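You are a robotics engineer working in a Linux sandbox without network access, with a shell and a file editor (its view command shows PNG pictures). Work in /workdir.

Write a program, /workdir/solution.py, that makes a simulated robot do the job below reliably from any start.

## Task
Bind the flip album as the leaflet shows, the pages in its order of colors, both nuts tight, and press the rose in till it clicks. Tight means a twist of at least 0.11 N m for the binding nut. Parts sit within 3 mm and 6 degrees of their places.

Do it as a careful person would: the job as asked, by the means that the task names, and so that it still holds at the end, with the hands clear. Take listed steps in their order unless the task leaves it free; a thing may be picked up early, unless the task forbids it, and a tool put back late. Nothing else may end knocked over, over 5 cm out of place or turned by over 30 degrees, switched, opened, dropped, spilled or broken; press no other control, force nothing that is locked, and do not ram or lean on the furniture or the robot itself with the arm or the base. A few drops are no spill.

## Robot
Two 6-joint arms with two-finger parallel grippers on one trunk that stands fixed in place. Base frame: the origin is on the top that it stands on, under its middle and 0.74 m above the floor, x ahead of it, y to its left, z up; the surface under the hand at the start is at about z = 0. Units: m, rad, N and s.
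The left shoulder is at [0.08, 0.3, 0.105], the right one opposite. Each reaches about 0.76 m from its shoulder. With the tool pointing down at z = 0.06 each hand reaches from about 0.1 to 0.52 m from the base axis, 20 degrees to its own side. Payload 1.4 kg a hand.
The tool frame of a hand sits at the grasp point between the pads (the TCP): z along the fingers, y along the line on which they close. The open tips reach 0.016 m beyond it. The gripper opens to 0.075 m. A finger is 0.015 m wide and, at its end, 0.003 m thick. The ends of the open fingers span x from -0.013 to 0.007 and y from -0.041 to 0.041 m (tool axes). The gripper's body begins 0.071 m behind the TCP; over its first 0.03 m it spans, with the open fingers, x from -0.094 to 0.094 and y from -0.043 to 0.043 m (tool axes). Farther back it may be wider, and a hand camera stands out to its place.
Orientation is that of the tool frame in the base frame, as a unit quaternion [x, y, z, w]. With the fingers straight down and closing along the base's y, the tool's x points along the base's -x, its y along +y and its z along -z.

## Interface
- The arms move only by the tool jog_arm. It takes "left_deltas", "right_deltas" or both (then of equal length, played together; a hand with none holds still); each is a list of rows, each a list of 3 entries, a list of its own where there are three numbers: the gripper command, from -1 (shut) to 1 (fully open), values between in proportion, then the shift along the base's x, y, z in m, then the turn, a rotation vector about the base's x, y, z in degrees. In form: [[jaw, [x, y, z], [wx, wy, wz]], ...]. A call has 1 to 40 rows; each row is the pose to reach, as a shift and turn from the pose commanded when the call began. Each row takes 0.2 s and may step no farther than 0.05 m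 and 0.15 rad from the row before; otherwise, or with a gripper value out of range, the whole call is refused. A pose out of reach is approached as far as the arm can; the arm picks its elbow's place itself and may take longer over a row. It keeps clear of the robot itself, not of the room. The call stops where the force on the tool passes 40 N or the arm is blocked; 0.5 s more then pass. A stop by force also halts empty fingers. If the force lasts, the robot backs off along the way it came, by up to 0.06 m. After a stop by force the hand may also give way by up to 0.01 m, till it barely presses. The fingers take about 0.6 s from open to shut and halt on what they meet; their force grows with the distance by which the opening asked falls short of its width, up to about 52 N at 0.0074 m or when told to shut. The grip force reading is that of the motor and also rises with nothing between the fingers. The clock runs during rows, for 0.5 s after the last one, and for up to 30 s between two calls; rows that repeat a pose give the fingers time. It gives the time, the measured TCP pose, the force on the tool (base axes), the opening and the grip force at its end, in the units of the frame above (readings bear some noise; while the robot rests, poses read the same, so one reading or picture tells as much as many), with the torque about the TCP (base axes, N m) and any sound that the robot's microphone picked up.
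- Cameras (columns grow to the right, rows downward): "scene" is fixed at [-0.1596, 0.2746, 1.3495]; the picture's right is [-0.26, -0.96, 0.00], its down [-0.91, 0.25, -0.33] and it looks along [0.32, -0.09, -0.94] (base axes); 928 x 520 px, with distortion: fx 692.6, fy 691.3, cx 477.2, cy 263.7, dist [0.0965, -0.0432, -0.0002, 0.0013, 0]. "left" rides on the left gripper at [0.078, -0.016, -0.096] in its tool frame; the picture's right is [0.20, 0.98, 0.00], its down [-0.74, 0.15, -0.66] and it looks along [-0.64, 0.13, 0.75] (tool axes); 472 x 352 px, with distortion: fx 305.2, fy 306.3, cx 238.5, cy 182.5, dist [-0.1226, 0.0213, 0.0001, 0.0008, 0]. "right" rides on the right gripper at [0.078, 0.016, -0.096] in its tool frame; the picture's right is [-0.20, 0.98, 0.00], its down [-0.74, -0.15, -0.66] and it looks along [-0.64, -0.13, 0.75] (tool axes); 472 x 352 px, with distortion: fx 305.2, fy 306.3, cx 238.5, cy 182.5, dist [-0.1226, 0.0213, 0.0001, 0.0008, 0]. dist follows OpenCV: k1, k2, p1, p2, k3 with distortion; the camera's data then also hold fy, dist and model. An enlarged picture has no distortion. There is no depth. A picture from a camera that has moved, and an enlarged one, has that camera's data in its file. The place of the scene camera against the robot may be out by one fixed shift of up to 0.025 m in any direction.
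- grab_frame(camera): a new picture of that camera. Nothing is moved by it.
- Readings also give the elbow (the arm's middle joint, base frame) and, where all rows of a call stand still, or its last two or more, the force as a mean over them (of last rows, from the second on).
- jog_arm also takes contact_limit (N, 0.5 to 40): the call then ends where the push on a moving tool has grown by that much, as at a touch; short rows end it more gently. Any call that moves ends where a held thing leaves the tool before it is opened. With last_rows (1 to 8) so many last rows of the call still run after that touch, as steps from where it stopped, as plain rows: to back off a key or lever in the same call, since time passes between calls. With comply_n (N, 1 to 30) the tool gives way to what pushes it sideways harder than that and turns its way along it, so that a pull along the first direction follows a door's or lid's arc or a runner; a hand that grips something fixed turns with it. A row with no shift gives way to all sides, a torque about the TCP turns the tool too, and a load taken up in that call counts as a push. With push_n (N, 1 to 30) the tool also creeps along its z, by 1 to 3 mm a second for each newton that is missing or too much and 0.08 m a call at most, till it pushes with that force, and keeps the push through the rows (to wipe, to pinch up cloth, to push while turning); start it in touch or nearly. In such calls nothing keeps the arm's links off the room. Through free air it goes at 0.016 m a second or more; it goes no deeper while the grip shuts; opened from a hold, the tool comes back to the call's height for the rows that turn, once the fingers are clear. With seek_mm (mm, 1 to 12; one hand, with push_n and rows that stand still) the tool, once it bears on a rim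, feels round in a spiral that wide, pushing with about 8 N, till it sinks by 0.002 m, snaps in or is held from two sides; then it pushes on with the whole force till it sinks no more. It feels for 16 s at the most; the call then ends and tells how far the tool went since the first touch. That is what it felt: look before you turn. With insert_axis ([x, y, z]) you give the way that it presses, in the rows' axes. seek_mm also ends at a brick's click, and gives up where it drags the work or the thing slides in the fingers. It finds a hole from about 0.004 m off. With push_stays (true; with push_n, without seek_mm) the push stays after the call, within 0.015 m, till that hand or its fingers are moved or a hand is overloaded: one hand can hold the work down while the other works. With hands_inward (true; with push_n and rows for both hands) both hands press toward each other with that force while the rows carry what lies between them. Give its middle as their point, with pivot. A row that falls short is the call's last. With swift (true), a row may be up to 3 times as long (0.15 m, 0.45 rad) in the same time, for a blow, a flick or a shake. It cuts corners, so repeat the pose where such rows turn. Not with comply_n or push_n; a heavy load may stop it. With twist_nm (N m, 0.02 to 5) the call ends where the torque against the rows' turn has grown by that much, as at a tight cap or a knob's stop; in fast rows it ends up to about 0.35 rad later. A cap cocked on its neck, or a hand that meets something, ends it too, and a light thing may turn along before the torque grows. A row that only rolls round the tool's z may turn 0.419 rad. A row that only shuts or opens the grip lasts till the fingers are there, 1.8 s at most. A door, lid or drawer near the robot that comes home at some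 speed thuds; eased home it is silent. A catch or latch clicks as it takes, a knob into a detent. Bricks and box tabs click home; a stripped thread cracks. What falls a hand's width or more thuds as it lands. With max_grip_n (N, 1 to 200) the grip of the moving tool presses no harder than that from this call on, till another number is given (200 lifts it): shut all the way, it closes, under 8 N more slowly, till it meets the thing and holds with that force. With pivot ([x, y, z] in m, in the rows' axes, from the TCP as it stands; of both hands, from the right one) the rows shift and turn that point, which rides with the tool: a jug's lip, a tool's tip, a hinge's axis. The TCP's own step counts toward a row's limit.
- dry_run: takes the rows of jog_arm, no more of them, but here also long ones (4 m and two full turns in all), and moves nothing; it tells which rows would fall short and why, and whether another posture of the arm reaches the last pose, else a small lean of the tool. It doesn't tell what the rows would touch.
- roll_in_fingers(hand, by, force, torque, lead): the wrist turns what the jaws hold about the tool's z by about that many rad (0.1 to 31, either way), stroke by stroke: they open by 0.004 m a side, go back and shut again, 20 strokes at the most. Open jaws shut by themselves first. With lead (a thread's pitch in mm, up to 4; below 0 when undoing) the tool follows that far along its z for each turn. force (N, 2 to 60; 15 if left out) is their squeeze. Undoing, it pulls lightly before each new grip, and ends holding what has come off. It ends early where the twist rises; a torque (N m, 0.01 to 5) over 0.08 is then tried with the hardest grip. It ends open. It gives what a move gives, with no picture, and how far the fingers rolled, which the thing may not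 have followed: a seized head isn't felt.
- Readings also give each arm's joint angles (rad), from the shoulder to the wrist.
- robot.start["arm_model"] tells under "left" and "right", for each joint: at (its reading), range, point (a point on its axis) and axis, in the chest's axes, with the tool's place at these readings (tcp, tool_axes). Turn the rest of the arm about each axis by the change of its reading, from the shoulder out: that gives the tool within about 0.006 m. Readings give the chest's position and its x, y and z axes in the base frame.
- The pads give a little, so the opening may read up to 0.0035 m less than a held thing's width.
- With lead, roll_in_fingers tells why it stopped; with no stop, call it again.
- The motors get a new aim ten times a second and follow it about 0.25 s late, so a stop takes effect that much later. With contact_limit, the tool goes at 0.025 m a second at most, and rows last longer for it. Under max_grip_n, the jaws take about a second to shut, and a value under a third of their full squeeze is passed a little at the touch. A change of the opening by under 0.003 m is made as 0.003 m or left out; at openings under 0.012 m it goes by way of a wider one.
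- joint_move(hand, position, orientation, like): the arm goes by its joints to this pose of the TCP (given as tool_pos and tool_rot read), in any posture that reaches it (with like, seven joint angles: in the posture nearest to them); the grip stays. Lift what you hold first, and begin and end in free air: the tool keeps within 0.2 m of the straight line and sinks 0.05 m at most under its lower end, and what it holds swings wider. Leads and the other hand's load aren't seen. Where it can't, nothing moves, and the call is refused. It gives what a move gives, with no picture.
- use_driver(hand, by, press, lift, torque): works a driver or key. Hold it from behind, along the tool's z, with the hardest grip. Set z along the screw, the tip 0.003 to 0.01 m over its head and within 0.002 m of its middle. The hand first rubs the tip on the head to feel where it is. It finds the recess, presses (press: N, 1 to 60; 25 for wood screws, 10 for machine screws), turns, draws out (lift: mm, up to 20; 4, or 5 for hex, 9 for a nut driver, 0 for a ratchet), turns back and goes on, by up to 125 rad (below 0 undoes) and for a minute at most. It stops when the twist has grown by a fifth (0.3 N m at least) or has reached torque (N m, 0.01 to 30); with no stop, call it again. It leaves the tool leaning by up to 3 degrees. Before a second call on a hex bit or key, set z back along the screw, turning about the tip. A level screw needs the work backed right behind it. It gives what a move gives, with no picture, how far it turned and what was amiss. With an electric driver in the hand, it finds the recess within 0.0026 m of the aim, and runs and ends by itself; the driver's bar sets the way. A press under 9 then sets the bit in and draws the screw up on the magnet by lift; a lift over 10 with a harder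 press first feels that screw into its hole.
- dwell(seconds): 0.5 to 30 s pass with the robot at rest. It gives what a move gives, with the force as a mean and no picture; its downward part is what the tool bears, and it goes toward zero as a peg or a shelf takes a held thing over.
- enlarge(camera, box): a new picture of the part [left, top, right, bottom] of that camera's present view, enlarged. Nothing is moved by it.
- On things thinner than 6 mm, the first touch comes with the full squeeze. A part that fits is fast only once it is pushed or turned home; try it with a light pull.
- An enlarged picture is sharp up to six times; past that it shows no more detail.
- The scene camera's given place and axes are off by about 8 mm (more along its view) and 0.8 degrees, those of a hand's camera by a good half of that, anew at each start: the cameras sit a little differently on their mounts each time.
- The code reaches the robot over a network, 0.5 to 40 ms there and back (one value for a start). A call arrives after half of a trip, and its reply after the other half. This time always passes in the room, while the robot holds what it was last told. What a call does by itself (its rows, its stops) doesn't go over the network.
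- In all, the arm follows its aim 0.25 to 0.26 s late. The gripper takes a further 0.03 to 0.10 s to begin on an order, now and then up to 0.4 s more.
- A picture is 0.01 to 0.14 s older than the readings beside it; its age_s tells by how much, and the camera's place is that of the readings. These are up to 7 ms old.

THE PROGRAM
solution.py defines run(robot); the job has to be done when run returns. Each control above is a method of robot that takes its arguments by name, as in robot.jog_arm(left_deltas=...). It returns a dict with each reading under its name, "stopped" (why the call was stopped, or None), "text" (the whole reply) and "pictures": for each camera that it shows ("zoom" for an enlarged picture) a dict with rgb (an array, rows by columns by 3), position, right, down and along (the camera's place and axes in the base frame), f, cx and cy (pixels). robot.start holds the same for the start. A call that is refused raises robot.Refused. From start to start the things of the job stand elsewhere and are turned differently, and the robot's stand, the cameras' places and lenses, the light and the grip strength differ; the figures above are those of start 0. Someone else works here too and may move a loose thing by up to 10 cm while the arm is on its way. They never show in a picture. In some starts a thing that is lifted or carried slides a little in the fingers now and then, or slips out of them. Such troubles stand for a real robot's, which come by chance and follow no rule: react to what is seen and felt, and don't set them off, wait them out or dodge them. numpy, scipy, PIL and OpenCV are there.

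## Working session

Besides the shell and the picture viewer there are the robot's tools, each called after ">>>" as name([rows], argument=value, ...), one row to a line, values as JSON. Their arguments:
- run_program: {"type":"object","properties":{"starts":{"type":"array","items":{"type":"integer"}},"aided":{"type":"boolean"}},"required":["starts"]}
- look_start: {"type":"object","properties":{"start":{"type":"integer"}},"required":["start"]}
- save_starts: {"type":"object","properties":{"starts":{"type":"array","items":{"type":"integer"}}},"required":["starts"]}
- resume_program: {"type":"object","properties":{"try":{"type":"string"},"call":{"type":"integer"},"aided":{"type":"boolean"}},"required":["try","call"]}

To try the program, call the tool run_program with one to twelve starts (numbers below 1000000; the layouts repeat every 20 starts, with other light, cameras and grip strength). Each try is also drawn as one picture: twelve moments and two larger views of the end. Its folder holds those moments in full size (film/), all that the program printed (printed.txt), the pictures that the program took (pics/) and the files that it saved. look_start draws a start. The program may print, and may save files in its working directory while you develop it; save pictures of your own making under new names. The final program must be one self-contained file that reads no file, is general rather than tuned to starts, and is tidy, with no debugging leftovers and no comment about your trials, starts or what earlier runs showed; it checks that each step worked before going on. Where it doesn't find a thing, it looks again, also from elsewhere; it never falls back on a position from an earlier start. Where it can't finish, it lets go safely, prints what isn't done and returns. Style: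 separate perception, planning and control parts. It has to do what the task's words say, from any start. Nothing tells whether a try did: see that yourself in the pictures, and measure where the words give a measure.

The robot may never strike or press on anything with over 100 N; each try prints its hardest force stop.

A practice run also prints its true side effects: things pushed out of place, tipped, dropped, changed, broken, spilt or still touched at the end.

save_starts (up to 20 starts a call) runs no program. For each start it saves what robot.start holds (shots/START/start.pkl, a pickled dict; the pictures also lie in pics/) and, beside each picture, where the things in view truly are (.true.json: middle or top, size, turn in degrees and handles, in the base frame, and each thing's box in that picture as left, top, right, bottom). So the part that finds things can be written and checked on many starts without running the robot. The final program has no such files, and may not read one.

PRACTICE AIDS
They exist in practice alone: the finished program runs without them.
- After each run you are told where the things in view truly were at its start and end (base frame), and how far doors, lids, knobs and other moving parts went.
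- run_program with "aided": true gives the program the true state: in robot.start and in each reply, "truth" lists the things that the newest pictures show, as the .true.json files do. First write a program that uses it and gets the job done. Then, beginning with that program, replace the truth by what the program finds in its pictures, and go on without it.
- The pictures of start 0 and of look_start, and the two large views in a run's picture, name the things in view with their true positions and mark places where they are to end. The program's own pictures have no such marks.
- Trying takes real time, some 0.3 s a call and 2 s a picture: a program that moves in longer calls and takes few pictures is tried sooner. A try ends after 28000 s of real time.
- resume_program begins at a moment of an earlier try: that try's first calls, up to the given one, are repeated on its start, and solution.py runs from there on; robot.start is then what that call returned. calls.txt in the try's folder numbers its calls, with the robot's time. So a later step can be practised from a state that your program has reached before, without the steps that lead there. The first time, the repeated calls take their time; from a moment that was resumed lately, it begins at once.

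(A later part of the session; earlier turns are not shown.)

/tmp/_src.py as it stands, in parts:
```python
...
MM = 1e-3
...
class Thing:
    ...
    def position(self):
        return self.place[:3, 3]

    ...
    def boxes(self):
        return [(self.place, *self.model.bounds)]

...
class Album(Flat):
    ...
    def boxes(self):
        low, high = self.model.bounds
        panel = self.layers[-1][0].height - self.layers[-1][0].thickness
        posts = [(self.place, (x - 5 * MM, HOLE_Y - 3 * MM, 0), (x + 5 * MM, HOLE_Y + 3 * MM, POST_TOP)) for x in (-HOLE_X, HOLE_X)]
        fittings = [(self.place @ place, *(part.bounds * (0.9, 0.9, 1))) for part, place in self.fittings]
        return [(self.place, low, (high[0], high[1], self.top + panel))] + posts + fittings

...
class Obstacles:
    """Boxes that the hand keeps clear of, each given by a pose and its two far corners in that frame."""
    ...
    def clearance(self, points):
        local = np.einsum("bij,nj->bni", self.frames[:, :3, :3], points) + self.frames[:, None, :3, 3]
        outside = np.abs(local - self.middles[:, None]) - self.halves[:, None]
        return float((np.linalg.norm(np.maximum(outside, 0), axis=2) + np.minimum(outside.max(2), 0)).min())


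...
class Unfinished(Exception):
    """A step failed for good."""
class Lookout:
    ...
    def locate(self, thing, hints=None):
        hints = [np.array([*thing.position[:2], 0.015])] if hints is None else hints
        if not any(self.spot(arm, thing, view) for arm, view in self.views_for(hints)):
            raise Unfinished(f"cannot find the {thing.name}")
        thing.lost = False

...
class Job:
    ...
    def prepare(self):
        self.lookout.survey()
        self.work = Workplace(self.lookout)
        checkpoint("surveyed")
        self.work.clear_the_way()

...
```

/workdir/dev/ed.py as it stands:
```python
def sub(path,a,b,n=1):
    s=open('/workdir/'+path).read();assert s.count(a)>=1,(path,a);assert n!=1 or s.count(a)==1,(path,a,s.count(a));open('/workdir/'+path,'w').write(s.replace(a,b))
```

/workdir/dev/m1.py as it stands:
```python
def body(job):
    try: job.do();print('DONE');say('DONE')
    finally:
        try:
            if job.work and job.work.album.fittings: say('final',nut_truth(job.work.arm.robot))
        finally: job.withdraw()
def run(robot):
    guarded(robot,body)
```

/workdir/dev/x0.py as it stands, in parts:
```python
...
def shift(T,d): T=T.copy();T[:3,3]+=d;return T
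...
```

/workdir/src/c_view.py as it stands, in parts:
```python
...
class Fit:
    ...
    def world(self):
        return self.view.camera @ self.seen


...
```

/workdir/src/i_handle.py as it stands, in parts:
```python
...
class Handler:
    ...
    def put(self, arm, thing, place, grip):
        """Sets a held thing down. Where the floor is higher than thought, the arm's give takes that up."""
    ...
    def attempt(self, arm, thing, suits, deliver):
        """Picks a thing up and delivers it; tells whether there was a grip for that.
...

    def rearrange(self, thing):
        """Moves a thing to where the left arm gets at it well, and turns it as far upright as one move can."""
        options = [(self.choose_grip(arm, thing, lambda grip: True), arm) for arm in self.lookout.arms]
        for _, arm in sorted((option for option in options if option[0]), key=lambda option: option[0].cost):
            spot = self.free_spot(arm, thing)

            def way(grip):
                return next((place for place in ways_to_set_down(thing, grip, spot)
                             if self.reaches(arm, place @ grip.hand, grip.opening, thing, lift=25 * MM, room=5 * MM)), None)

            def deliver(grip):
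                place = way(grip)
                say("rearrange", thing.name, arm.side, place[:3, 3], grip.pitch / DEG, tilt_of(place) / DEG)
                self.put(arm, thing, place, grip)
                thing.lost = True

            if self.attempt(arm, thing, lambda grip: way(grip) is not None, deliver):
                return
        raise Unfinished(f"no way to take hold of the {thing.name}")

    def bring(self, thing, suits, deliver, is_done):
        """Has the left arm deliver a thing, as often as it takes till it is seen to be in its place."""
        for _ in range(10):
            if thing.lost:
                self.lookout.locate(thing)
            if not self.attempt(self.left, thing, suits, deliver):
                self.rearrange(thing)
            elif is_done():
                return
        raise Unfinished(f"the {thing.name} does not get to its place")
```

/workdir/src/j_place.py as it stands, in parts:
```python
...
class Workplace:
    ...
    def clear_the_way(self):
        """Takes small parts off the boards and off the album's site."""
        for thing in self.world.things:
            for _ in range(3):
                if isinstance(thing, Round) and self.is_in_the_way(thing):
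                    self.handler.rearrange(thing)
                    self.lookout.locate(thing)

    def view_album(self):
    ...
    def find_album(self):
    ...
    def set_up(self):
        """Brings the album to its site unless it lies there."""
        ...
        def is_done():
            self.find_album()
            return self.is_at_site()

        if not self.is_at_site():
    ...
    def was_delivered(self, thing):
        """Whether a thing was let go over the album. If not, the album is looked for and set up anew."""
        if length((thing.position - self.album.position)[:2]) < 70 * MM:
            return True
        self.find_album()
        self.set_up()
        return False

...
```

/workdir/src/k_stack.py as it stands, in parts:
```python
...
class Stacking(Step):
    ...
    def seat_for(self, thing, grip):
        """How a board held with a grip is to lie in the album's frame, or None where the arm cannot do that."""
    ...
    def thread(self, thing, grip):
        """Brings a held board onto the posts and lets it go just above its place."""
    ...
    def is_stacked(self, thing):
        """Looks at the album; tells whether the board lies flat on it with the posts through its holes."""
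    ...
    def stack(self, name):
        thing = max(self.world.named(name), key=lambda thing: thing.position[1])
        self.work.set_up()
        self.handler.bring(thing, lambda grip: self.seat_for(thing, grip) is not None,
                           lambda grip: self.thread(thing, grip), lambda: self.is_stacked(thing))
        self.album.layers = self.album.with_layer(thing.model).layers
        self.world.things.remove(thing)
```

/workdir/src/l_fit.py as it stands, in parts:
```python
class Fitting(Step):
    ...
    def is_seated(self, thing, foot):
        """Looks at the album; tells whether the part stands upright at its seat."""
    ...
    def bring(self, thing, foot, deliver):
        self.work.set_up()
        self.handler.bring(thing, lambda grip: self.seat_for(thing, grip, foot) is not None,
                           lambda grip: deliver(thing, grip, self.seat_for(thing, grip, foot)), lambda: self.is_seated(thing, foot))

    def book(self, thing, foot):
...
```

View /workdir/v/a.png

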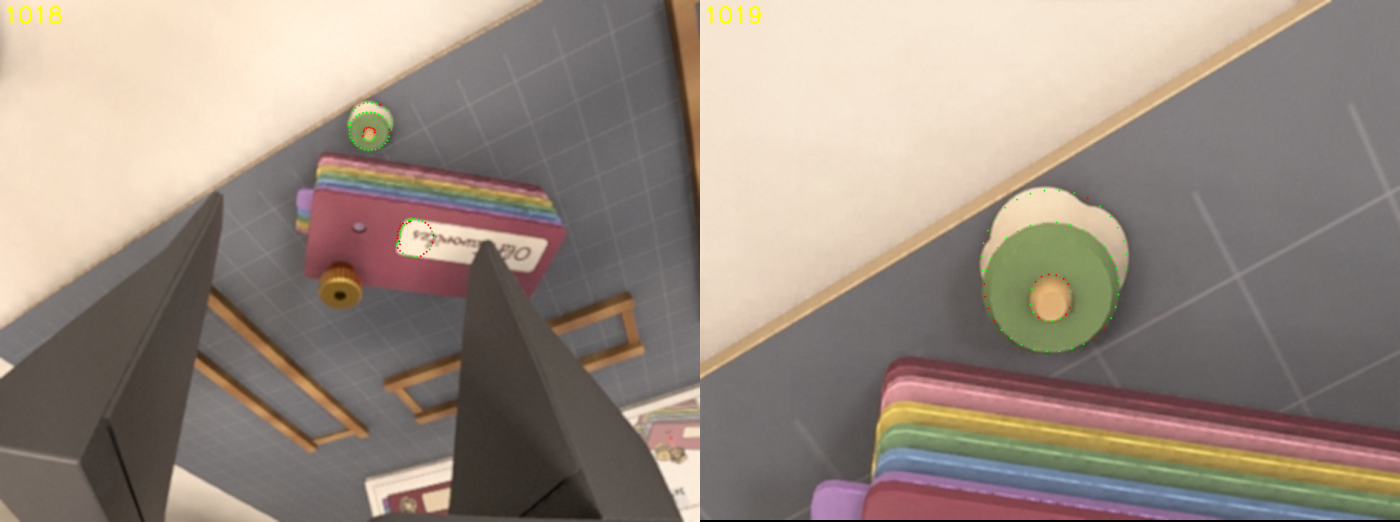

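```bash
cd /workdir; cat > /tmp/e.py <<'EOF'
exec(open('/workdir/dev/ed.py').read())
sub('src/i_handle.py','''    def rearrange(self, thing):
        """Moves a thing to where the left arm gets at it well, and turns it as far upright as one move can."""
''','''    def shift(self, thing):
        """Moves a thing to where the left arm gets at it well, as far upright as one move can; False without a grip."""
''')
sub('src/i_handle.py','''                self.put(arm, thing, place, grip)
                thing.lost = True

            if self.attempt(arm, thing, lambda grip: way(grip) is not None, deliver):
                return
        raise Unfinished(f"no way to take hold of the {thing.name}")

    def bring(self, thing, suits, deliver, is_done):
        """Has the left arm deliver a thing, as often as it takes till it is seen to be in its place."""
        for _ in range(10):
            if thing.lost:
                self.lookout.locate(thing)
''','''                self.put(arm, thing, place, grip)

            if self.attempt(arm, thing, lambda grip: way(grip) is not None, deliver):
                self.lookout.locate(thing)
                return True
        return False

    def rearrange(self, thing):
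        """Shifts a thing, and its nearest neighbour first where that leaves no room for the fingers."""
        gap, neighbour = min(((Obstacles(other.boxes()).clearance(thing.position[None]), other)
                              for other in self.world.things if other is not thing), key=lambda entry: entry[0])
        if not (self.shift(thing) or (gap < 60 * MM and self.shift(neighbour) and self.shift(thing))):
            raise Unfinished(f"no way to take hold of the {thing.name}")

    def bring(self, thing, suits, deliver, is_done, prepare=lambda: None):
        """Has the left arm deliver a thing, as often as it takes till it is seen to be in its place."""
        for _ in range(10):
            if thing.lost:
                self.lookout.locate(thing)
            prepare()
''')
sub('src/j_place.py','''                    self.handler.rearrange(thing)
                    self.lookout.locate(thing)
''','''                    self.handler.rearrange(thing)
''')
sub('src/j_place.py','''        """Whether a thing was let go over the album. If not, the album is looked for and set up anew."""''',
'''        """Whether a thing was let go over the album. If not, the album is looked for anew."""''')
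sub('src/j_place.py','''        self.find_album()
        self.set_up()
        return False''','''        self.find_album()
        return False''')
sub('src/k_stack.py','''        self.work.set_up()
        self.handler.bring(thing, lambda grip: self.seat_for(thing, grip) is not None,
                           lambda grip: self.thread(thing, grip), lambda: self.is_stacked(thing))''','''        self.handler.bring(thing, lambda grip: self.seat_for(thing, grip) is not None,
                           lambda grip: self.thread(thing, grip), lambda: self.is_stacked(thing), self.work.set_up)''')
sub('src/l_fit.py','''        self.work.set_up()
        self.handler.bring(thing, lambda grip: self.seat_for(thing, grip, foot) is not None,
                           lambda grip: deliver(thing, grip, self.seat_for(thing, grip, foot)), lambda: self.is_seated(thing, foot))''',
'''        self.handler.bring(thing, lambda grip: self.seat_for(thing, grip, foot) is not None,
                           lambda grip: deliver(thing, grip, self.seat_for(thing, grip, foot)),
                           lambda: self.is_seated(thing, foot), self.work.set_up)''')
EOF
python3 /tmp/e.py; dev/build.sh dev/m1.py; python3 dev/lint.py; cat src/c_view.py | sed -n 1,140p
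```

```text
2528 solution.py
unknown attrs ['ModuleType', 'Pickler', 'Unpickler', 'WeakSet', 'as_matrix', 'as_rotvec', 'dry_run', 'enlarge', 'flush', 'format_exc', 'from_matrix', 'from_quat', 'grab_frame', 'islice', 'jog_arm', 'lru_cache', 'modules', 'product', 'write']
unused ['resumed', 'run', 'persistent_id', 'persistent_load', 'PICS']
# -------------------------------------------------------------------------------------------- perception

# Hue with its spread in degrees, least and greatest saturation, least chroma.
COLOURS = {"red": (350, 24, 0.22, 2, 0.07), "yellow": (49, 11, 0.40, 2, 0.16), "green": (110, 38, 0.20, 2, 0.08),
           "blue": (213, 16, 0.29, 2, 0.13), "purple": (275, 26, 0.22, 2, 0.08), "wood": (32, 11, 0.32, 2, 0.11),
           "brass": (46, 19, 0.34, 2, 0.08), "leaf": (100, 42, 0.20, 2, 0.02), "paper": (34, 22, 0.12, 0.52, 0.012)}


def hue_saturation_value(colours):
    hsv = cv2.cvtColor(np.asarray(colours, np.float32).reshape(1, -1, 3) / 255, cv2.COLOR_RGB2HSV)
    return np.moveaxis(hsv.reshape(np.shape(colours)), -1, 0)


def ramp(values, middle, width):
    return np.clip((values - middle) / width + 0.5, 0, 1)


def colour_score(colours, name):
    h, s, v = hue_saturation_value(colours)
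    if name == "hole":
        return ramp(-v, -0.68 * np.median(v[colour_score(colours, "brass") >= min(0.5, colour_score(colours, "brass").max())]), 0.1)
    hue, spread, least, greatest, chroma = COLOURS[name]
    off, shade = np.abs((h - hue + 180) % 360 - 180), np.maximum(1 - v / 0.4, 0)
    return (ramp(-off, -spread, 0.6 * spread) * ramp(s, least, 0.1) * ramp(-s, -greatest - 0.25 * shade, 0.1)
            * ramp(s * v, chroma, 0.6 * chroma))


class View:
    """One picture with its lens, the camera's pose in the world and a mask of what the hand hides."""

    def __init__(self, picture, camera=None):
        self.rgb = np.ascontiguousarray(picture["rgb"])
        self.image = self.rgb.astype(np.float32)
        self.height, self.width = self.rgb.shape[:2]
        self.focal = np.array([picture["f"], picture.get("fy", picture["f"])], float)
        self.centre = np.array([picture["cx"], picture["cy"]], float)
        self.dist = np.array(picture.get("dist", np.zeros(5)), float)
        axes = nearest_rotation(np.array([picture["right"], picture["down"], picture["along"]], float).T)
        self.reported = pose(axes, picture["position"])
        self.camera = self.reported if camera is None else camera
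        self.hidden = np.zeros((self.height, self.width), np.uint8)
        self.joints, self.opening = None, FULL_OPENING

    def pixels(self, points):
        """Projects points given in the camera's frame."""
        depth = np.maximum(points[..., 2], 1e-3)
        x, y = points[..., 0] / depth, points[..., 1] / depth
        k1, k2, p1, p2, k3 = self.dist
        r2 = np.minimum(x * x + y * y, 1.6)
        gain = 1 + r2 * (k1 + r2 * (k2 + r2 * k3))
        bent = np.stack([x * gain + 2 * p1 * x * y + p2 * (r2 + 2 * x * x),
                         y * gain + p1 * (r2 + 2 * y * y) + 2 * p2 * x * y], -1)
        return bent * self.focal + self.centre

    def project(self, points):
        return self.pixels(apply(inverse(self.camera), points))

    def rays(self, pixels):
        """Unit rays in the camera's frame."""
        lens = np.array([[self.focal[0], 0, self.centre[0]], [0, self.focal[1], self.centre[1]], [0, 0, 1]])
        flat = cv2.undistortPoints(np.asarray(pixels, float).reshape(-1, 1, 2), lens, self.dist)[:, 0]
        return unit(np.c_[flat, np.ones(len(flat))])

    def on_plane(self, pixels, z):
        rays = self.rays(pixels) @ self.camera[:3, :3].T
        return self.camera[:3, 3] + rays * ((z - self.camera[2, 3]) / np.minimum(rays[:, 2], -1e-3))[:, None]

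    def sample(self, pixels, image=None):
        image = self.image if image is None else image
        grid = pixels.reshape(len(pixels), -1, 2).astype(np.float32)
        values = cv2.remap(image, grid[..., 0], grid[..., 1], cv2.INTER_LINEAR, borderMode=cv2.BORDER_REPLICATE)
        return values.reshape(pixels.shape[:-1] + image.shape[2:])

    def shows(self, pixels, border=4, hidden=None):
        hidden = self.hidden if hidden is None else hidden
        u, v = pixels[..., 0], pixels[..., 1]
        inside = (u > border) & (u < self.width - 1 - border) & (v > border) & (v < self.height - 1 - border)
        return inside & (hidden[np.clip(v, 0, self.height - 1).astype(int), np.clip(u, 0, self.width - 1).astype(int)] == 0)

    def hide(self, points, margin=3, mask=None):
        """Masks the convex hull of points given in the camera's frame."""
        mask = self.hidden if mask is None else mask
        hull = cv2.convexHull(np.clip(self.pixels(points), -4000, 4000).round().astype(np.int32))
        cv2.fillConvexPoly(mask, hull, 1)
        cv2.polylines(mask, [hull], True, 1, 2 * margin + 1)

    def covers(self, body, points):
        """Which of the points lie in the picture within the outline of a body, given by points of its own."""
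        hull = cv2.convexHull(self.project(body).astype(np.float32))
        return np.array([cv2.pointPolygonTest(hull, tuple(pixel), True) > -2 for pixel in self.project(points)])

    def clutter(self, points):
        """For each point: 0 where the picture shows bare table or mat behind it, 1 where it shows something coloured."""
        pixels = self.project(points)
        _, saturation, value = hue_saturation_value(self.sample(pixels[:, None])[:, 0])
        return np.where(self.shows(pixels), ramp(saturation, 0.38, 0.1) * ramp(saturation * value, 0.07, 0.04), 0.4)

    def is_bare(self, points):
        """Whether the picture shows one plain surface at all these points."""
        pixels = self.project(points)
        brightness = self.sample(pixels[:, None])[:, 0].mean(1)
        return self.shows(pixels).all() and self.clutter(points).max() < 0.5 and brightness.max() < 1.7 * brightness.min()

    def hide_fingers(self, mount):
        self.hidden[:] = 0
        pieces = [on_finger(section_corners(FINGER_SECTIONS[index:index + 2]), side, self.opening)
                  for index in range(len(FINGER_SECTIONS) - 1) for side in (-1, 1)]
        for piece in pieces + [PALM]:
            self.hide(apply(inverse(mount), piece))


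def edge_profiles(view, pixels, normals, reach):
    """Colours across edges in steps of half a pixel, from 3 pixels before the reach to 3 beyond it."""
    steps = np.arange(-reach - 3, reach + 3.01, 0.5)
    along = np.c_[-normals[:, 1], normals[:, 0]]
    grid = (pixels[:, None, None] + steps[None, :, None, None] * normals[:, None, None]
            + np.array([-1, 0, 1])[None, None, :, None] * along[:, None, None])
    return view.sample(grid).mean(2)


def strongest_edges(profiles, likeness, reach):
    """Offset and strength of the clearest step in each profile that has the wanted colour just before it."""
    slope = np.linalg.norm(profiles[:, 2:] - profiles[:, :-2], axis=2)
    offsets = np.arange(-reach, reach + 0.01, 0.5)
    step = slope[:, 5:-5]
    score = (np.minimum(step, 30) + 0.02 * step) * likeness[:, 3:-9] * np.exp(-0.5 * (offsets / reach) ** 2)
    rows, best = np.arange(len(score))[:, None], score.argmax(1) + 5
    for _ in range(2):
        best = np.clip(best + slope[rows, best[:, None] + [-1, 0, 1]].argmax(1) - 1, 3, slope.shape[1] - 4)
    peak = slope[rows, best[:, None] + np.arange(-3, 4)]
    peak = np.maximum(peak - 0.5 * peak[:, 3:4], 0)
    return (best - 5) * 0.5 - reach + peak @ (np.arange(-3, 4) * 0.5) / (peak.sum(1) + 1e-6), score.max(1)


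def colour_likeness(colours, wanted):
    """Near 1 for the wanted colour, also in shade."""
    ratio = np.log(colours + 12) - np.log(wanted + 12)
    shade = ratio.mean(-1)
    return np.exp(-((ratio - shade[..., None]) ** 2).sum(-1) / 0.22 ** 2 - (shade / 0.7) ** 2)
```

>>> run_program(starts=[0,4,5,9,12,13,14,15,16,17,18,19], aided=true)

```text
start 0: the program ran to its end; ended at 2038 s after 1478 calls; force stops 0; side effects: none; picture: runs/040_start0/film.png
truly, at the start (base frame, m): back cover middle [0.164, 0.191, 0.031], turned 152.0 degrees; spacer strip middle [0.435, 0.306, 0.017], turned 0.0 degrees; album page middle [0.34, 0.031, 0.019], turned -90.0 degrees; spacer strip middle [0.435, 0.263, 0.017], turned 0.0 degrees; album page middle [0.254, 0.401, 0.019], turned -90.0 degrees; spacer strip middle [0.435, 0.22, 0.017], turned 0.0 degrees; album page middle [0.426, 0.031, 0.019], turned -90.0 degrees; spacer strip middle [0.435, 0.177, 0.017], turned 0.0 degrees; album page middle [0.426, 0.401, 0.019], turned -90.0 degrees; spacer strip middle [0.435, 0.134, 0.017], turned 0.0 degrees; album page middle [0.254, 0.031, 0.017], turned -90.0 degrees; front cover middle [0.34, 0.405, 0.017], turned -90.0 degrees; binding nut middle [0.365, -0.126, 0.015], turned -45.0 degrees; binding nut middle [0.336, -0.183, 0.01], turned 19.0 degrees; paper rose middle [0.207, 0.57, 0.016], turned 97.0 degrees; spacer rest middle [0.435, 0.22, 0.011], turned -90.0 degrees
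truly, at the end (base frame, m): back cover middle [0.281, 0.235, 0.033], turned -126.0 degrees; spacer strip middle [0.297, 0.223, 0.012], turned -125.0 degrees; album page middle [0.278, 0.231, 0.017], turned -125.0 degrees; spacer strip middle [0.297, 0.223, 0.019], turned -125.0 degrees; album page middle [0.279, 0.231, 0.024], turned -125.0 degrees; spacer strip middle [0.298, 0.224, 0.026], turned -126.0 degrees; album page middle [0.279, 0.232, 0.031], turned -125.0 degrees; spacer strip middle [0.297, 0.224, 0.033], turned -126.0 degrees; album page middle [0.278, 0.232, 0.038], turned -126.0 degrees; spacer strip middle [0.297, 0.224, 0.04], turned -125.0 degrees; album page middle [0.279, 0.232, 0.043], turned -125.0 degrees; front cover middle [0.281, 0.236, 0.047], turned -125.0 degrees; binding nut middle [0.323, 0.26, 0.058], turned -149.0 degrees; binding nut middle [0.271, 0.187, 0.058], turned 44.0 degrees; paper rose middle [0.25, 0.209, 0.055], turned -24.0 degrees; spacer rest middle [0.435, 0.22, 0.011], turned -90.0 degrees
DONE

start 4: the program ran to its end; ended at 1387 s after 1166 calls; force stops 0; side effects: none; picture: runs/040_start4/film.png
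truly, at the start (base frame, m): back cover middle [0.142, 0.178, 0.03], turned 19.0 degrees; spacer strip middle [0.439, 0.256, 0.017], turned -1.0 degrees; album page middle [0.339, -0.017, 0.019], turned -91.0 degrees; spacer strip middle [0.439, 0.213, 0.017], turned -1.0 degrees; album page middle [0.261, 0.355, 0.019], turned -91.0 degrees; spacer strip middle [0.438, 0.17, 0.017], turned -1.0 degrees; album page middle [0.425, -0.019, 0.019], turned -91.0 degrees; spacer strip middle [0.437, 0.127, 0.017], turned -1.0 degrees; album page middle [0.433, 0.351, 0.019], turned -91.0 degrees; spacer strip middle [0.436, 0.084, 0.017], turned -1.0 degrees; album page middle [0.253, -0.015, 0.017], turned -91.0 degrees; front cover middle [0.347, 0.357, 0.017], turned -91.0 degrees; binding nut middle [0.105, -0.169, 0.009], turned 59.0 degrees; binding nut middle [0.285, -0.121, 0.015], turned 119.0 degrees; paper rose middle [0.359, 0.364, 0.029], turned 99.0 degrees; page rest middle [0.347, 0.357, 0.011], turned -91.0 degrees
truly, at the end (base frame, m): back cover middle [0.278, 0.168, 0.033], turned -133.0 degrees; spacer strip middle [0.293, 0.154, 0.012], turned -133.0 degrees; album page middle [0.275, 0.165, 0.017], turned -133.0 degrees; album page middle [0.275, 0.165, 0.024], turned -133.0 degrees; spacer strip middle [0.293, 0.154, 0.026], turned -133.0 degrees; album page middle [0.275, 0.166, 0.031], turned -133.0 degrees; spacer strip middle [0.293, 0.154, 0.033], turned -133.0 degrees; album page middle [0.275, 0.166, 0.038], turned -133.0 degrees; spacer strip middle [0.293, 0.155, 0.04], turned -133.0 degrees; album page middle [0.275, 0.165, 0.043], turned -133.0 degrees; front cover middle [0.278, 0.168, 0.047], turned -133.0 degrees; binding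 nut middle [0.323, 0.187, 0.058], turned -54.0 degrees; binding nut middle [0.262, 0.121, 0.058], turned 21.0 degrees; paper rose middle [0.244, 0.146, 0.055], turned -37.0 degrees; page rest middle [0.347, 0.357, 0.011], turned -91.0 degrees; spacer rest middle [0.438, 0.17, 0.011], turned -91.0 degrees
DONE

start 5: the program ran to its end; ended at 1112 s after 850 calls; force stops 0; side effects: none; picture: runs/040_start5/film.png
truly, at the start (base frame, m): back cover middle [0.219, 0.189, 0.033], turned 104.0 degrees; spacer strip middle [0.428, 0.311, 0.017], turned 1.0 degrees; album page middle [0.336, 0.035, 0.019], turned -89.0 degrees; spacer strip middle [0.428, 0.268, 0.017], turned 1.0 degrees; album page middle [0.246, 0.404, 0.019], turned -89.0 degrees; spacer strip middle [0.429, 0.225, 0.017], turned 1.0 degrees; album page middle [0.422, 0.036, 0.019], turned -89.0 degrees; spacer strip middle [0.429, 0.182, 0.017], turned 1.0 degrees; album page middle [0.418, 0.406, 0.019], turned -89.0 degrees; spacer strip middle [0.43, 0.139, 0.017], turned 1.0 degrees; album page middle [0.25, 0.034, 0.017], turned -89.0 degrees; front cover middle [0.332, 0.409, 0.017], turned -89.0 degrees; binding nut middle [0.434, -0.069, 0.015], turned -70.0 degrees; binding nut middle [0.189, -0.119, 0.015], turned 114.0 degrees; paper rose middle [0.186, 0.472, 0.016], turned 177.0 degrees; spacer rest middle [0.429, 0.225, 0.011], turned -89.0 degrees
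truly, at the end (base frame, m): back cover middle [0.256, 0.222, 0.033], turned -121.0 degrees; spacer strip middle [0.274, 0.213, 0.012], turned -121.0 degrees; album page middle [0.255, 0.22, 0.017], turned -121.0 degrees; spacer strip middle [0.274, 0.212, 0.019], turned -121.0 degrees; album page middle [0.255, 0.219, 0.024], turned -121.0 degrees; spacer strip middle [0.274, 0.213, 0.026], turned -121.0 degrees; album page middle [0.254, 0.22, 0.031], turned -121.0 degrees; spacer strip middle [0.274, 0.213, 0.033], turned -121.0 degrees; album page middle [0.254, 0.22, 0.038], turned -121.0 degrees; spacer strip middle [0.274, 0.213, 0.04], turned -121.0 degrees; album page middle [0.255, 0.22, 0.043], turned -121.0 degrees; front cover middle [0.257, 0.223, 0.047], turned -121.0 degrees; binding nut middle [0.25, 0.174, 0.058], turned 70.0 degrees; binding nut middle [0.297, 0.251, 0.058], turned -169.0 degrees; paper rose middle [0.227, 0.194, 0.055], turned 0.0 degrees; spacer rest middle [0.429, 0.225, 0.011], turned -89.0 degrees
DONE

start 9: the program ran to its end; ended at 2348 s after 1621 calls; force stops 0; side effects: none; picture: runs/040_start9/film.png
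truly, at the start (base frame, m): back cover middle [0.265, 0.217, 0.033], turned -57.0 degrees; spacer strip middle [0.44, 0.301, 0.017], turned -1.0 degrees; album page middle [0.342, 0.027, 0.019], turned -91.0 degrees; spacer strip middle [0.44, 0.258, 0.017], turned -1.0 degrees; album page middle [0.26, 0.398, 0.019], turned -91.0 degrees; spacer strip middle [0.439, 0.215, 0.017], turned -1.0 degrees; album page middle [0.428, 0.026, 0.019], turned -91.0 degrees; spacer strip middle [0.439, 0.172, 0.017], turned -1.0 degrees; album page middle [0.432, 0.396, 0.019], turned -91.0 degrees; spacer strip middle [0.438, 0.129, 0.017], turned -1.0 degrees; album page middle [0.256, 0.028, 0.017], turned -91.0 degrees; front cover middle [0.346, 0.401, 0.017], turned -91.0 degrees; binding nut middle [0.1, -0.025, 0.009], turned 0.0 degrees; binding nut middle [0.284, -0.069, 0.015], turned 15.0 degrees; paper rose middle [0.323, 0.648, 0.011], turned 58.0 degrees; spacer rest middle [0.439, 0.215, 0.011], turned -91.0 degrees
truly, at the end (base frame, m): back cover middle [0.292, 0.225, 0.033], turned -121.0 degrees; spacer strip middle [0.31, 0.216, 0.012], turned -120.0 degrees; album page middle [0.29, 0.222, 0.017], turned -121.0 degrees; spacer strip middle [0.31, 0.215, 0.019], turned -121.0 degrees; album page middle [0.291, 0.222, 0.024], turned -121.0 degrees; spacer strip middle [0.31, 0.216, 0.026], turned -120.0 degrees; album page middle [0.29, 0.222, 0.031], turned -121.0 degrees; spacer strip middle [0.31, 0.216, 0.033], turned -121.0 degrees; album page middle [0.29, 0.222, 0.038], turned -121.0 degrees; spacer strip middle [0.309, 0.216, 0.04], turned -121.0 degrees; album page middle [0.29, 0.222, 0.043], turned -121.0 degrees; front cover middle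 [0.293, 0.226, 0.047], turned -121.0 degrees; binding nut middle [0.333, 0.254, 0.058], turned 20.0 degrees; binding nut middle [0.286, 0.177, 0.058], turned -82.0 degrees; paper rose middle [0.264, 0.197, 0.055], turned -153.0 degrees; spacer rest middle [0.439, 0.215, 0.011], turned -91.0 degrees
DONE

start 12: the program ran to its end; ended at 1469 s after 1226 calls; force stops 0; side effects: none; picture: runs/040_start12/film.png
truly, at the start (base frame, m): back cover middle [0.278, 0.164, 0.033], turned -72.0 degrees; spacer strip middle [0.443, 0.248, 0.017], turned -1.0 degrees; album page middle [0.342, -0.025, 0.019], turned -91.0 degrees; spacer strip middle [0.442, 0.205, 0.017], turned -1.0 degrees; album page middle [0.264, 0.347, 0.019], turned -91.0 degrees; spacer strip middle [0.441, 0.162, 0.017], turned -1.0 degrees; album page middle [0.428, -0.027, 0.019], turned -91.0 degrees; spacer strip middle [0.44, 0.119, 0.017], turned -1.0 degrees; album page middle [0.436, 0.343, 0.019], turned -91.0 degrees; spacer strip middle [0.439, 0.076, 0.017], turned -1.0 degrees; album page middle [0.256, -0.023, 0.017], turned -91.0 degrees; front cover middle [0.35, 0.349, 0.017], turned -91.0 degrees; binding nut middle [0.313, -0.169, 0.015], turned -33.0 degrees; binding nut middle [0.207, -0.183, 0.015], turned -75.0 degrees; paper rose middle [0.336, 0.432, 0.016], turned -133.0 degrees; page rest middle [0.35, 0.349, 0.011], turned -91.0 degrees
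truly, at the end (base frame, m): back cover middle [0.274, 0.169, 0.033], turned -131.0 degrees; spacer strip middle [0.289, 0.156, 0.012], turned -132.0 degrees; album page middle [0.272, 0.167, 0.017], turned -132.0 degrees; spacer strip middle [0.289, 0.156, 0.019], turned -131.0 degrees; album page middle [0.271, 0.167, 0.024], turned -131.0 degrees; spacer strip middle [0.289, 0.156, 0.026], turned -131.0 degrees; album page middle [0.272, 0.166, 0.031], turned -132.0 degrees; spacer strip middle [0.289, 0.156, 0.033], turned -132.0 degrees; album page middle [0.271, 0.167, 0.038], turned -132.0 degrees; spacer strip middle [0.289, 0.156, 0.04], turned -132.0 degrees; album page middle [0.272, 0.167, 0.043], turned -132.0 degrees; front cover middle [0.274, 0.169, 0.047], turned -131.0 degrees; binding nut middle [0.259, 0.122, 0.058], turned -91.0 degrees; binding nut middle [0.319, 0.19, 0.058], turned -129.0 degrees; paper rose middle [0.241, 0.146, 0.055], turned 126.0 degrees; page rest middle [0.35, 0.349, 0.011], turned -91.0 degrees
DONE

start 13: the program ran to its end; ended at 1440 s after 1244 calls; force stops 0; side effects: none; picture: runs/040_start13/film.png
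truly, at the start (base frame, m): back cover middle [0.282, 0.216, 0.033], turned 4.0 degrees; spacer strip middle [0.435, 0.256, 0.017], turned 0.0 degrees; album page middle [0.34, -0.019, 0.019], turned -90.0 degrees; spacer strip middle [0.435, 0.213, 0.017], turned 0.0 degrees; album page middle [0.254, 0.351, 0.019], turned -90.0 degrees; spacer strip middle [0.435, 0.17, 0.017], turned 0.0 degrees; album page middle [0.426, -0.019, 0.019], turned -90.0 degrees; spacer strip middle [0.435, 0.127, 0.017], turned 0.0 degrees; album page middle [0.426, 0.351, 0.019], turned -90.0 degrees; spacer strip middle [0.435, 0.084, 0.017], turned 0.0 degrees; album page middle [0.254, -0.019, 0.017], turned -90.0 degrees; front cover middle [0.34, 0.355, 0.017], turned -90.0 degrees; binding nut middle [0.231, -0.119, 0.015], turned -79.0 degrees; binding nut middle [0.249, -0.207, 0.015], turned 144.0 degrees; page rest middle [0.34, 0.355, 0.011], turned -90.0 degrees; spacer rest middle [0.435, 0.17, 0.011], turned -90.0 degrees
truly, at the end (base frame, m): back cover middle [0.287, 0.167, 0.033], turned -137.0 degrees; album page middle [0.284, 0.164, 0.017], turned -137.0 degrees; spacer strip middle [0.301, 0.152, 0.019], turned -137.0 degrees; album page middle [0.284, 0.164, 0.024], turned -136.0 degrees; spacer strip middle [0.301, 0.153, 0.026], turned -137.0 degrees; album page middle [0.284, 0.165, 0.031], turned -137.0 degrees; spacer strip middle [0.301, 0.153, 0.033], turned -137.0 degrees; album page middle [0.284, 0.165, 0.038], turned -137.0 degrees; spacer strip middle [0.301, 0.153, 0.04], turned -137.0 degrees; album page middle [0.284, 0.165, 0.043], turned -137.0 degrees; front cover middle [0.287, 0.167, 0.047], turned -137.0 degrees; binding nut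 middle [0.333, 0.183, 0.058], turned 135.0 degrees; binding nut middle [0.268, 0.122, 0.058], turned 12.0 degrees; paper rose middle [0.277, 0.569, 0.011], turned -15.0 degrees; page rest middle [0.34, 0.355, 0.011], turned -90.0 degrees; spacer rest middle [0.435, 0.17, 0.011], turned -90.0 degrees
  ~~~~~~~~~~~~^^^^^^^^^^^^^^^^^^^^^^^^^^^^^^^^^^^^^^^^^^^^^^^^^^^^^^^^^
  File "solution.py", line 1910, in attempt
    grip = self.pick(arm, thing, suits)
  File "solution.py", line 1831, in pick
    raise Unfinished(f"could not pick up the {thing.name}")
sol.Unfinished: could not pick up the rose

start 14: the program ran to its end; ended at 1321 s after 1034 calls; force stops 0; side effects: none; picture: runs/040_start14/film.png
truly, at the start (base frame, m): back cover middle [0.134, 0.131, 0.027], turned 106.0 degrees; spacer strip middle [0.435, 0.156, 0.017], turned 0.0 degrees; album page middle [0.34, -0.119, 0.019], turned -90.0 degrees; spacer strip middle [0.435, 0.113, 0.017], turned 0.0 degrees; album page middle [0.254, 0.251, 0.019], turned -90.0 degrees; spacer strip middle [0.435, 0.07, 0.017], turned 0.0 degrees; album page middle [0.426, -0.119, 0.019], turned -90.0 degrees; spacer strip middle [0.435, 0.027, 0.017], turned 0.0 degrees; album page middle [0.426, 0.251, 0.019], turned -90.0 degrees; spacer strip middle [0.435, -0.016, 0.017], turned 0.0 degrees; album page middle [0.254, -0.119, 0.017], turned -90.0 degrees; front cover middle [0.34, 0.255, 0.017], turned -90.0 degrees; binding nut middle [0.182, -0.182, 0.009], turned -157.0 degrees; binding nut middle [0.515, -0.34, 0.011], turned -168.0 degrees; paper rose middle [0.336, 0.399, 0.016], turned -123.0 degrees; page rest middle [0.34, 0.255, 0.011], turned -90.0 degrees
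truly, at the end (base frame, m): back cover middle [0.272, 0.069, 0.033], turned -137.0 degrees; album page middle [0.27, 0.067, 0.017], turned -137.0 degrees; album page middle [0.27, 0.066, 0.024], turned -137.0 degrees; album page middle [0.269, 0.067, 0.031], turned -138.0 degrees; album page middle [0.269, 0.067, 0.038], turned -138.0 degrees; album page middle [0.27, 0.067, 0.043], turned -137.0 degrees; front cover middle [0.273, 0.07, 0.047], turned -137.0 degrees; binding nut middle [0.319, 0.085, 0.058], turned 82.0 degrees; binding nut middle [0.253, 0.024, 0.058], turned -114.0 degrees; paper rose middle [0.336, 0.399, 0.016], turned -123.0 degrees; page rest middle [0.34, 0.255, 0.011], turned -90.0 degrees; rose holder middle [0.3, 0.385, 0.013], turned -90.0 degrees; page rest middle [0.34, -0.115, 0.011], turned -90.0 degrees; spacer rest middle [0.435, 0.07, 0.011], turned -90.0 degrees; project board middle [0.475, 0.07, 0.003], turned -90.0 degrees; leaflet middle [0.656, 0.07, 0.139], turned -90.0 degrees
^^^^^^^^^^^^^^^^^^^^^^^^^^^^^^^^^^^^^^^^^^^^^^
  File "solution.py", line 1977, in bring
    self.rearrange(thing)
    ~~~~~~~~~~~~~~^^^^^^^
  File "solution.py", line 1968, in rearrange
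    raise Unfinished(f"no way to take hold of the {thing.name}")
sol.Unfinished: no way to take hold of the rose

start 15: the program ran to its end; ended at 515 s after 523 calls; force stops 0; side effects: none; picture: runs/040_start15/film.png
truly, at the start (base frame, m): back cover middle [0.222, 0.134, 0.033], turned 149.0 degrees; spacer strip middle [0.39, 0.207, 0.017], turned 1.0 degrees; album page middle [0.299, -0.07, 0.019], turned -89.0 degrees; spacer strip middle [0.39, 0.164, 0.017], turned 1.0 degrees; album page middle [0.207, 0.299, 0.019], turned -89.0 degrees; spacer strip middle [0.391, 0.121, 0.017], turned 1.0 degrees; album page middle [0.385, -0.069, 0.019], turned -89.0 degrees; spacer strip middle [0.392, 0.078, 0.017], turned 1.0 degrees; album page middle [0.379, 0.301, 0.019], turned -89.0 degrees; spacer strip middle [0.392, 0.035, 0.017], turned 1.0 degrees; album page middle [0.213, -0.071, 0.017], turned -89.0 degrees; front cover middle [0.293, 0.304, 0.017], turned -89.0 degrees; binding nut middle [0.337, -0.177, 0.015], turned 13.0 degrees; binding nut middle [0.022, -0.109, 0.009], turned 41.0 degrees; paper rose middle [0.303, 0.418, 0.016], turned 142.0 degrees; page rest middle [0.293, 0.304, 0.011], turned -89.0 degrees
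truly, at the end (base frame, m): back cover middle [0.222, 0.124, 0.033], turned -136.0 degrees; spacer strip middle [0.237, 0.11, 0.012], turned -137.0 degrees; album page middle [0.219, 0.122, 0.017], turned -136.0 degrees; album page middle [0.219, 0.122, 0.024], turned -136.0 degrees; spacer strip middle [0.237, 0.109, 0.026], turned -136.0 degrees; album page middle [0.219, 0.121, 0.031], turned -136.0 degrees; album page middle [0.219, 0.122, 0.038], turned -136.0 degrees; album page middle [0.22, 0.122, 0.043], turned -136.0 degrees; front cover middle [0.222, 0.124, 0.047], turned -137.0 degrees; binding nut middle [0.337, -0.177, 0.015], turned 13.0 degrees; binding nut middle [0.022, -0.109, 0.009], turned 41.0 degrees; paper rose middle [0.303, 0.418, 0.016], turned 142.0 degrees; page rest middle [0.293, 0.304, 0.011], turned -89.0 degrees; spacer rest middle [0.391, 0.121, 0.011], turned -89.0 degrees; project board middle [0.431, 0.121, 0.003], turned -89.0 degrees; rose holder middle [0.251, 0.434, 0.013], turned -89.0 degrees
its, deliver):
           ~~~~~~~~~~~~^^^^^^^^^^^^^^^^^^^^^^^^^^^^^^^^^^
  File "solution.py", line 1910, in attempt
    grip = self.pick(arm, thing, suits)
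  File "solution.py", line 1831, in pick
    raise Unfinished(f"could not pick up the {thing.name}")
sol.Unfinished: could not pick up the nut

start 16: the program ran to its end; ended at 1315 s after 1043 calls; force stops 0; side effects: none; picture: runs/040_start16/film.png
truly, at the start (base frame, m): back cover middle [0.262, 0.189, 0.033], turned -143.0 degrees; spacer strip middle [0.435, 0.256, 0.017], turned 0.0 degrees; album page middle [0.34, -0.019, 0.019], turned -90.0 degrees; spacer strip middle [0.435, 0.213, 0.017], turned 0.0 degrees; album page middle [0.254, 0.351, 0.019], turned -90.0 degrees; spacer strip middle [0.435, 0.17, 0.017], turned 0.0 degrees; album page middle [0.426, -0.019, 0.019], turned -90.0 degrees; spacer strip middle [0.435, 0.127, 0.017], turned 0.0 degrees; album page middle [0.426, 0.351, 0.019], turned -90.0 degrees; spacer strip middle [0.435, 0.084, 0.017], turned 0.0 degrees; album page middle [0.254, -0.019, 0.017], turned -90.0 degrees; front cover middle [0.34, 0.355, 0.017], turned -90.0 degrees; binding nut middle [0.283, -0.182, 0.015], turned -130.0 degrees; binding nut middle [0.354, -0.193, 0.015], turned 125.0 degrees; paper rose middle [0.48, 0.43, 0.016], turned 75.0 degrees; page rest middle [0.34, 0.355, 0.011], turned -90.0 degrees
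truly, at the end (base frame, m): back cover middle [0.258, 0.175, 0.033], turned -131.0 degrees; spacer strip middle [0.274, 0.162, 0.012], turned -131.0 degrees; album page middle [0.255, 0.172, 0.017], turned -131.0 degrees; spacer strip middle [0.274, 0.162, 0.019], turned -131.0 degrees; album page middle [0.256, 0.172, 0.024], turned -132.0 degrees; spacer strip middle [0.274, 0.162, 0.026], turned -131.0 degrees; album page middle [0.256, 0.172, 0.031], turned -131.0 degrees; spacer strip middle [0.273, 0.162, 0.033], turned -131.0 degrees; album page middle [0.255, 0.172, 0.038], turned -132.0 degrees; spacer strip middle [0.273, 0.162, 0.04], turned -131.0 degrees; album page middle [0.256, 0.172, 0.043], turned -131.0 degrees; front cover middle [0.258, 0.176, 0.047], turned -131.0 degrees; binding nut middle [0.303, 0.196, 0.058], turned 118.0 degrees; binding nut middle [0.244, 0.128, 0.058], turned 8.0 degrees; paper rose middle [0.224, 0.152, 0.055], turned -14.0 degrees; page rest middle [0.34, 0.355, 0.011], turned -90.0 degrees
DONE

start 17: the program ran to its end; ended at 1291 s after 1016 calls; force stops 0; side effects: none; picture: runs/040_start17/film.png
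truly, at the start (base frame, m): back cover middle [0.252, 0.233, 0.033], turned 12.0 degrees; spacer strip middle [0.441, 0.311, 0.017], turned 1.0 degrees; album page middle [0.348, 0.035, 0.019], turned -89.0 degrees; spacer strip middle [0.441, 0.268, 0.017], turned 1.0 degrees; album page middle [0.259, 0.405, 0.019], turned -89.0 degrees; spacer strip middle [0.442, 0.225, 0.017], turned 1.0 degrees; album page middle [0.434, 0.036, 0.019], turned -89.0 degrees; spacer strip middle [0.442, 0.182, 0.017], turned 1.0 degrees; album page middle [0.431, 0.406, 0.019], turned -89.0 degrees; spacer strip middle [0.442, 0.139, 0.017], turned 1.0 degrees; album page middle [0.262, 0.035, 0.017], turned -89.0 degrees; front cover middle [0.345, 0.409, 0.017], turned -89.0 degrees; binding nut middle [0.423, -0.174, 0.009], turned 105.0 degrees; binding nut middle [0.241, -0.129, 0.015], turned -78.0 degrees; paper rose middle [0.239, 0.565, 0.016], turned -29.0 degrees; spacer rest middle [0.442, 0.225, 0.011], turned -89.0 degrees
truly, at the end (base frame, m): back cover middle [0.268, 0.228, 0.033], turned -120.0 degrees; spacer strip middle [0.286, 0.218, 0.012], turned -120.0 degrees; album page middle [0.266, 0.224, 0.017], turned -120.0 degrees; spacer strip middle [0.286, 0.217, 0.019], turned -120.0 degrees; album page middle [0.266, 0.225, 0.024], turned -120.0 degrees; spacer strip middle [0.286, 0.218, 0.026], turned -120.0 degrees; album page middle [0.266, 0.225, 0.031], turned -120.0 degrees; spacer strip middle [0.285, 0.218, 0.033], turned -120.0 degrees; album page middle [0.266, 0.225, 0.038], turned -120.0 degrees; spacer strip middle [0.285, 0.218, 0.04], turned -120.0 degrees; album page middle [0.266, 0.225, 0.043], turned -120.0 degrees; front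 cover middle [0.268, 0.229, 0.047], turned -120.0 degrees; binding nut middle [0.263, 0.179, 0.058], turned -6.0 degrees; binding nut middle [0.308, 0.257, 0.058], turned 148.0 degrees; paper rose middle [0.239, 0.199, 0.055], turned 153.0 degrees; spacer rest middle [0.442, 0.231, 0.011], turned -90.0 degrees
DONE

start 18: the program ran to its end; ended at 1273 s after 1138 calls; force stops 0; side effects: none; picture: runs/040_start18/film.png
truly, at the start (base frame, m): back cover middle [0.193, 0.064, 0.033], turned -11.0 degrees; spacer strip middle [0.385, 0.206, 0.017], turned 0.0 degrees; album page middle [0.29, -0.069, 0.019], turned -90.0 degrees; spacer strip middle [0.385, 0.163, 0.017], turned 0.0 degrees; album page middle [0.204, 0.301, 0.019], turned -90.0 degrees; spacer strip middle [0.385, 0.12, 0.017], turned 0.0 degrees; album page middle [0.376, -0.069, 0.019], turned -90.0 degrees; spacer strip middle [0.385, 0.077, 0.017], turned 0.0 degrees; album page middle [0.376, 0.301, 0.019], turned -90.0 degrees; spacer strip middle [0.385, 0.034, 0.017], turned 0.0 degrees; album page middle [0.204, -0.069, 0.017], turned -90.0 degrees; front cover middle [0.29, 0.305, 0.017], turned -90.0 degrees; binding nut middle [0.088, -0.106, 0.009], turned -121.0 degrees; binding nut middle [0.402, -0.269, 0.015], turned -54.0 degrees; page rest middle [0.29, 0.305, 0.011], turned -90.0 degrees; spacer rest middle [0.385, 0.12, 0.011], turned -90.0 degrees
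truly, at the end (base frame, m): back cover middle [0.211, 0.135, 0.033], turned -135.0 degrees; spacer strip middle [0.226, 0.121, 0.012], turned 45.0 degrees; album page middle [0.208, 0.133, 0.017], turned -135.0 degrees; spacer strip middle [0.226, 0.121, 0.019], turned -135.0 degrees; album page middle [0.209, 0.132, 0.024], turned -135.0 degrees; spacer strip middle [0.226, 0.121, 0.026], turned -135.0 degrees; album page middle [0.208, 0.133, 0.031], turned -135.0 degrees; spacer strip middle [0.225, 0.121, 0.033], turned -135.0 degrees; album page middle [0.208, 0.133, 0.038], turned -135.0 degrees; spacer strip middle [0.226, 0.121, 0.04], turned -135.0 degrees; album page middle [0.208, 0.133, 0.043], turned -135.0 degrees; front cover middle [0.212, 0.136, 0.047], turned -135.0 degrees; binding nut middle [0.091, -0.104, 0.009], turned -115.0 degrees; binding nut middle [0.402, -0.269, 0.015], turned -54.0 degrees; page rest middle [0.29, 0.305, 0.011], turned -90.0 degrees; spacer rest middle [0.385, 0.12, 0.011], turned -90.0 degrees
       lambda: self.is_seated(thing, foot), self.work.set_up)
                       ^^^^^^^^^^^^^^^^^^^^^^^^^^^^^^^^^^^^^^^^^^^^^^^^^^^^^^
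  File "solution.py", line 1980, in bring
    raise Unfinished(f"the {thing.name} does not get to its place")
sol.Unfinished: the nut does not get to its place

start 19: the program ran to its end; ended at 998 s after 801 calls; force stops 0; side effects: none; picture: runs/040_start19/film.png
truly, at the start (base frame, m): back cover middle [0.259, 0.071, 0.033], turned -64.0 degrees; spacer strip middle [0.432, 0.158, 0.017], turned -1.0 degrees; album page middle [0.332, -0.115, 0.019], turned -91.0 degrees; spacer strip middle [0.431, 0.115, 0.017], turned -1.0 degrees; album page middle [0.252, 0.256, 0.019], turned -91.0 degrees; spacer strip middle [0.43, 0.072, 0.017], turned -1.0 degrees; album page middle [0.418, -0.116, 0.019], turned -91.0 degrees; spacer strip middle [0.43, 0.029, 0.017], turned -1.0 degrees; album page middle [0.424, 0.254, 0.019], turned -91.0 degrees; spacer strip middle [0.429, -0.014, 0.017], turned -1.0 degrees; album page middle [0.246, -0.114, 0.017], turned -91.0 degrees; front cover middle [0.338, 0.259, 0.017], turned -91.0 degrees; binding nut middle [0.376, -0.261, 0.015], turned 9.0 degrees; binding nut middle [0.213, -0.282, 0.015], turned 14.0 degrees; paper rose middle [0.214, 0.413, 0.016], turned -35.0 degrees; page rest middle [0.338, 0.259, 0.011], turned -91.0 degrees
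truly, at the end (base frame, m): back cover middle [0.259, 0.082, 0.033], turned -135.0 degrees; spacer strip middle [0.273, 0.068, 0.012], turned -135.0 degrees; album page middle [0.256, 0.079, 0.018], turned -135.0 degrees; spacer strip middle [0.273, 0.068, 0.019], turned -135.0 degrees; album page middle [0.256, 0.079, 0.024], turned -135.0 degrees; spacer strip middle [0.273, 0.068, 0.026], turned -135.0 degrees; album page middle [0.256, 0.08, 0.031], turned -136.0 degrees; spacer strip middle [0.273, 0.069, 0.033], turned -135.0 degrees; album page middle [0.256, 0.08, 0.038], turned -135.0 degrees; spacer strip middle [0.273, 0.068, 0.04], turned -135.0 degrees; album page middle [0.256, 0.08, 0.043], turned -135.0 degrees; front cover middle [0.259, 0.083, 0.047], turned -135.0 degrees; binding nut middle [0.376, -0.261, 0.015], turned 9.0 degrees; binding nut middle [0.305, 0.099, 0.058], turned -62.0 degrees; paper rose middle [0.214, 0.413, 0.016], turned -35.0 degrees; page rest middle [0.338, 0.259, 0.011], turned -91.0 degrees
sten()
    ~~~~~~~~~~~~~~~~~~~~~~~~~~~~~~~~^^
  File "solution.py", line 2349, in fasten
    self.work.find_album()
    ~~~~~~~~~~~~~~~~~~~~^^
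  File "solution.py", line 2029, in find_album
    raise Unfinished("cannot make out how the album lies")
sol.Unfinished: cannot make out how the album lies
```

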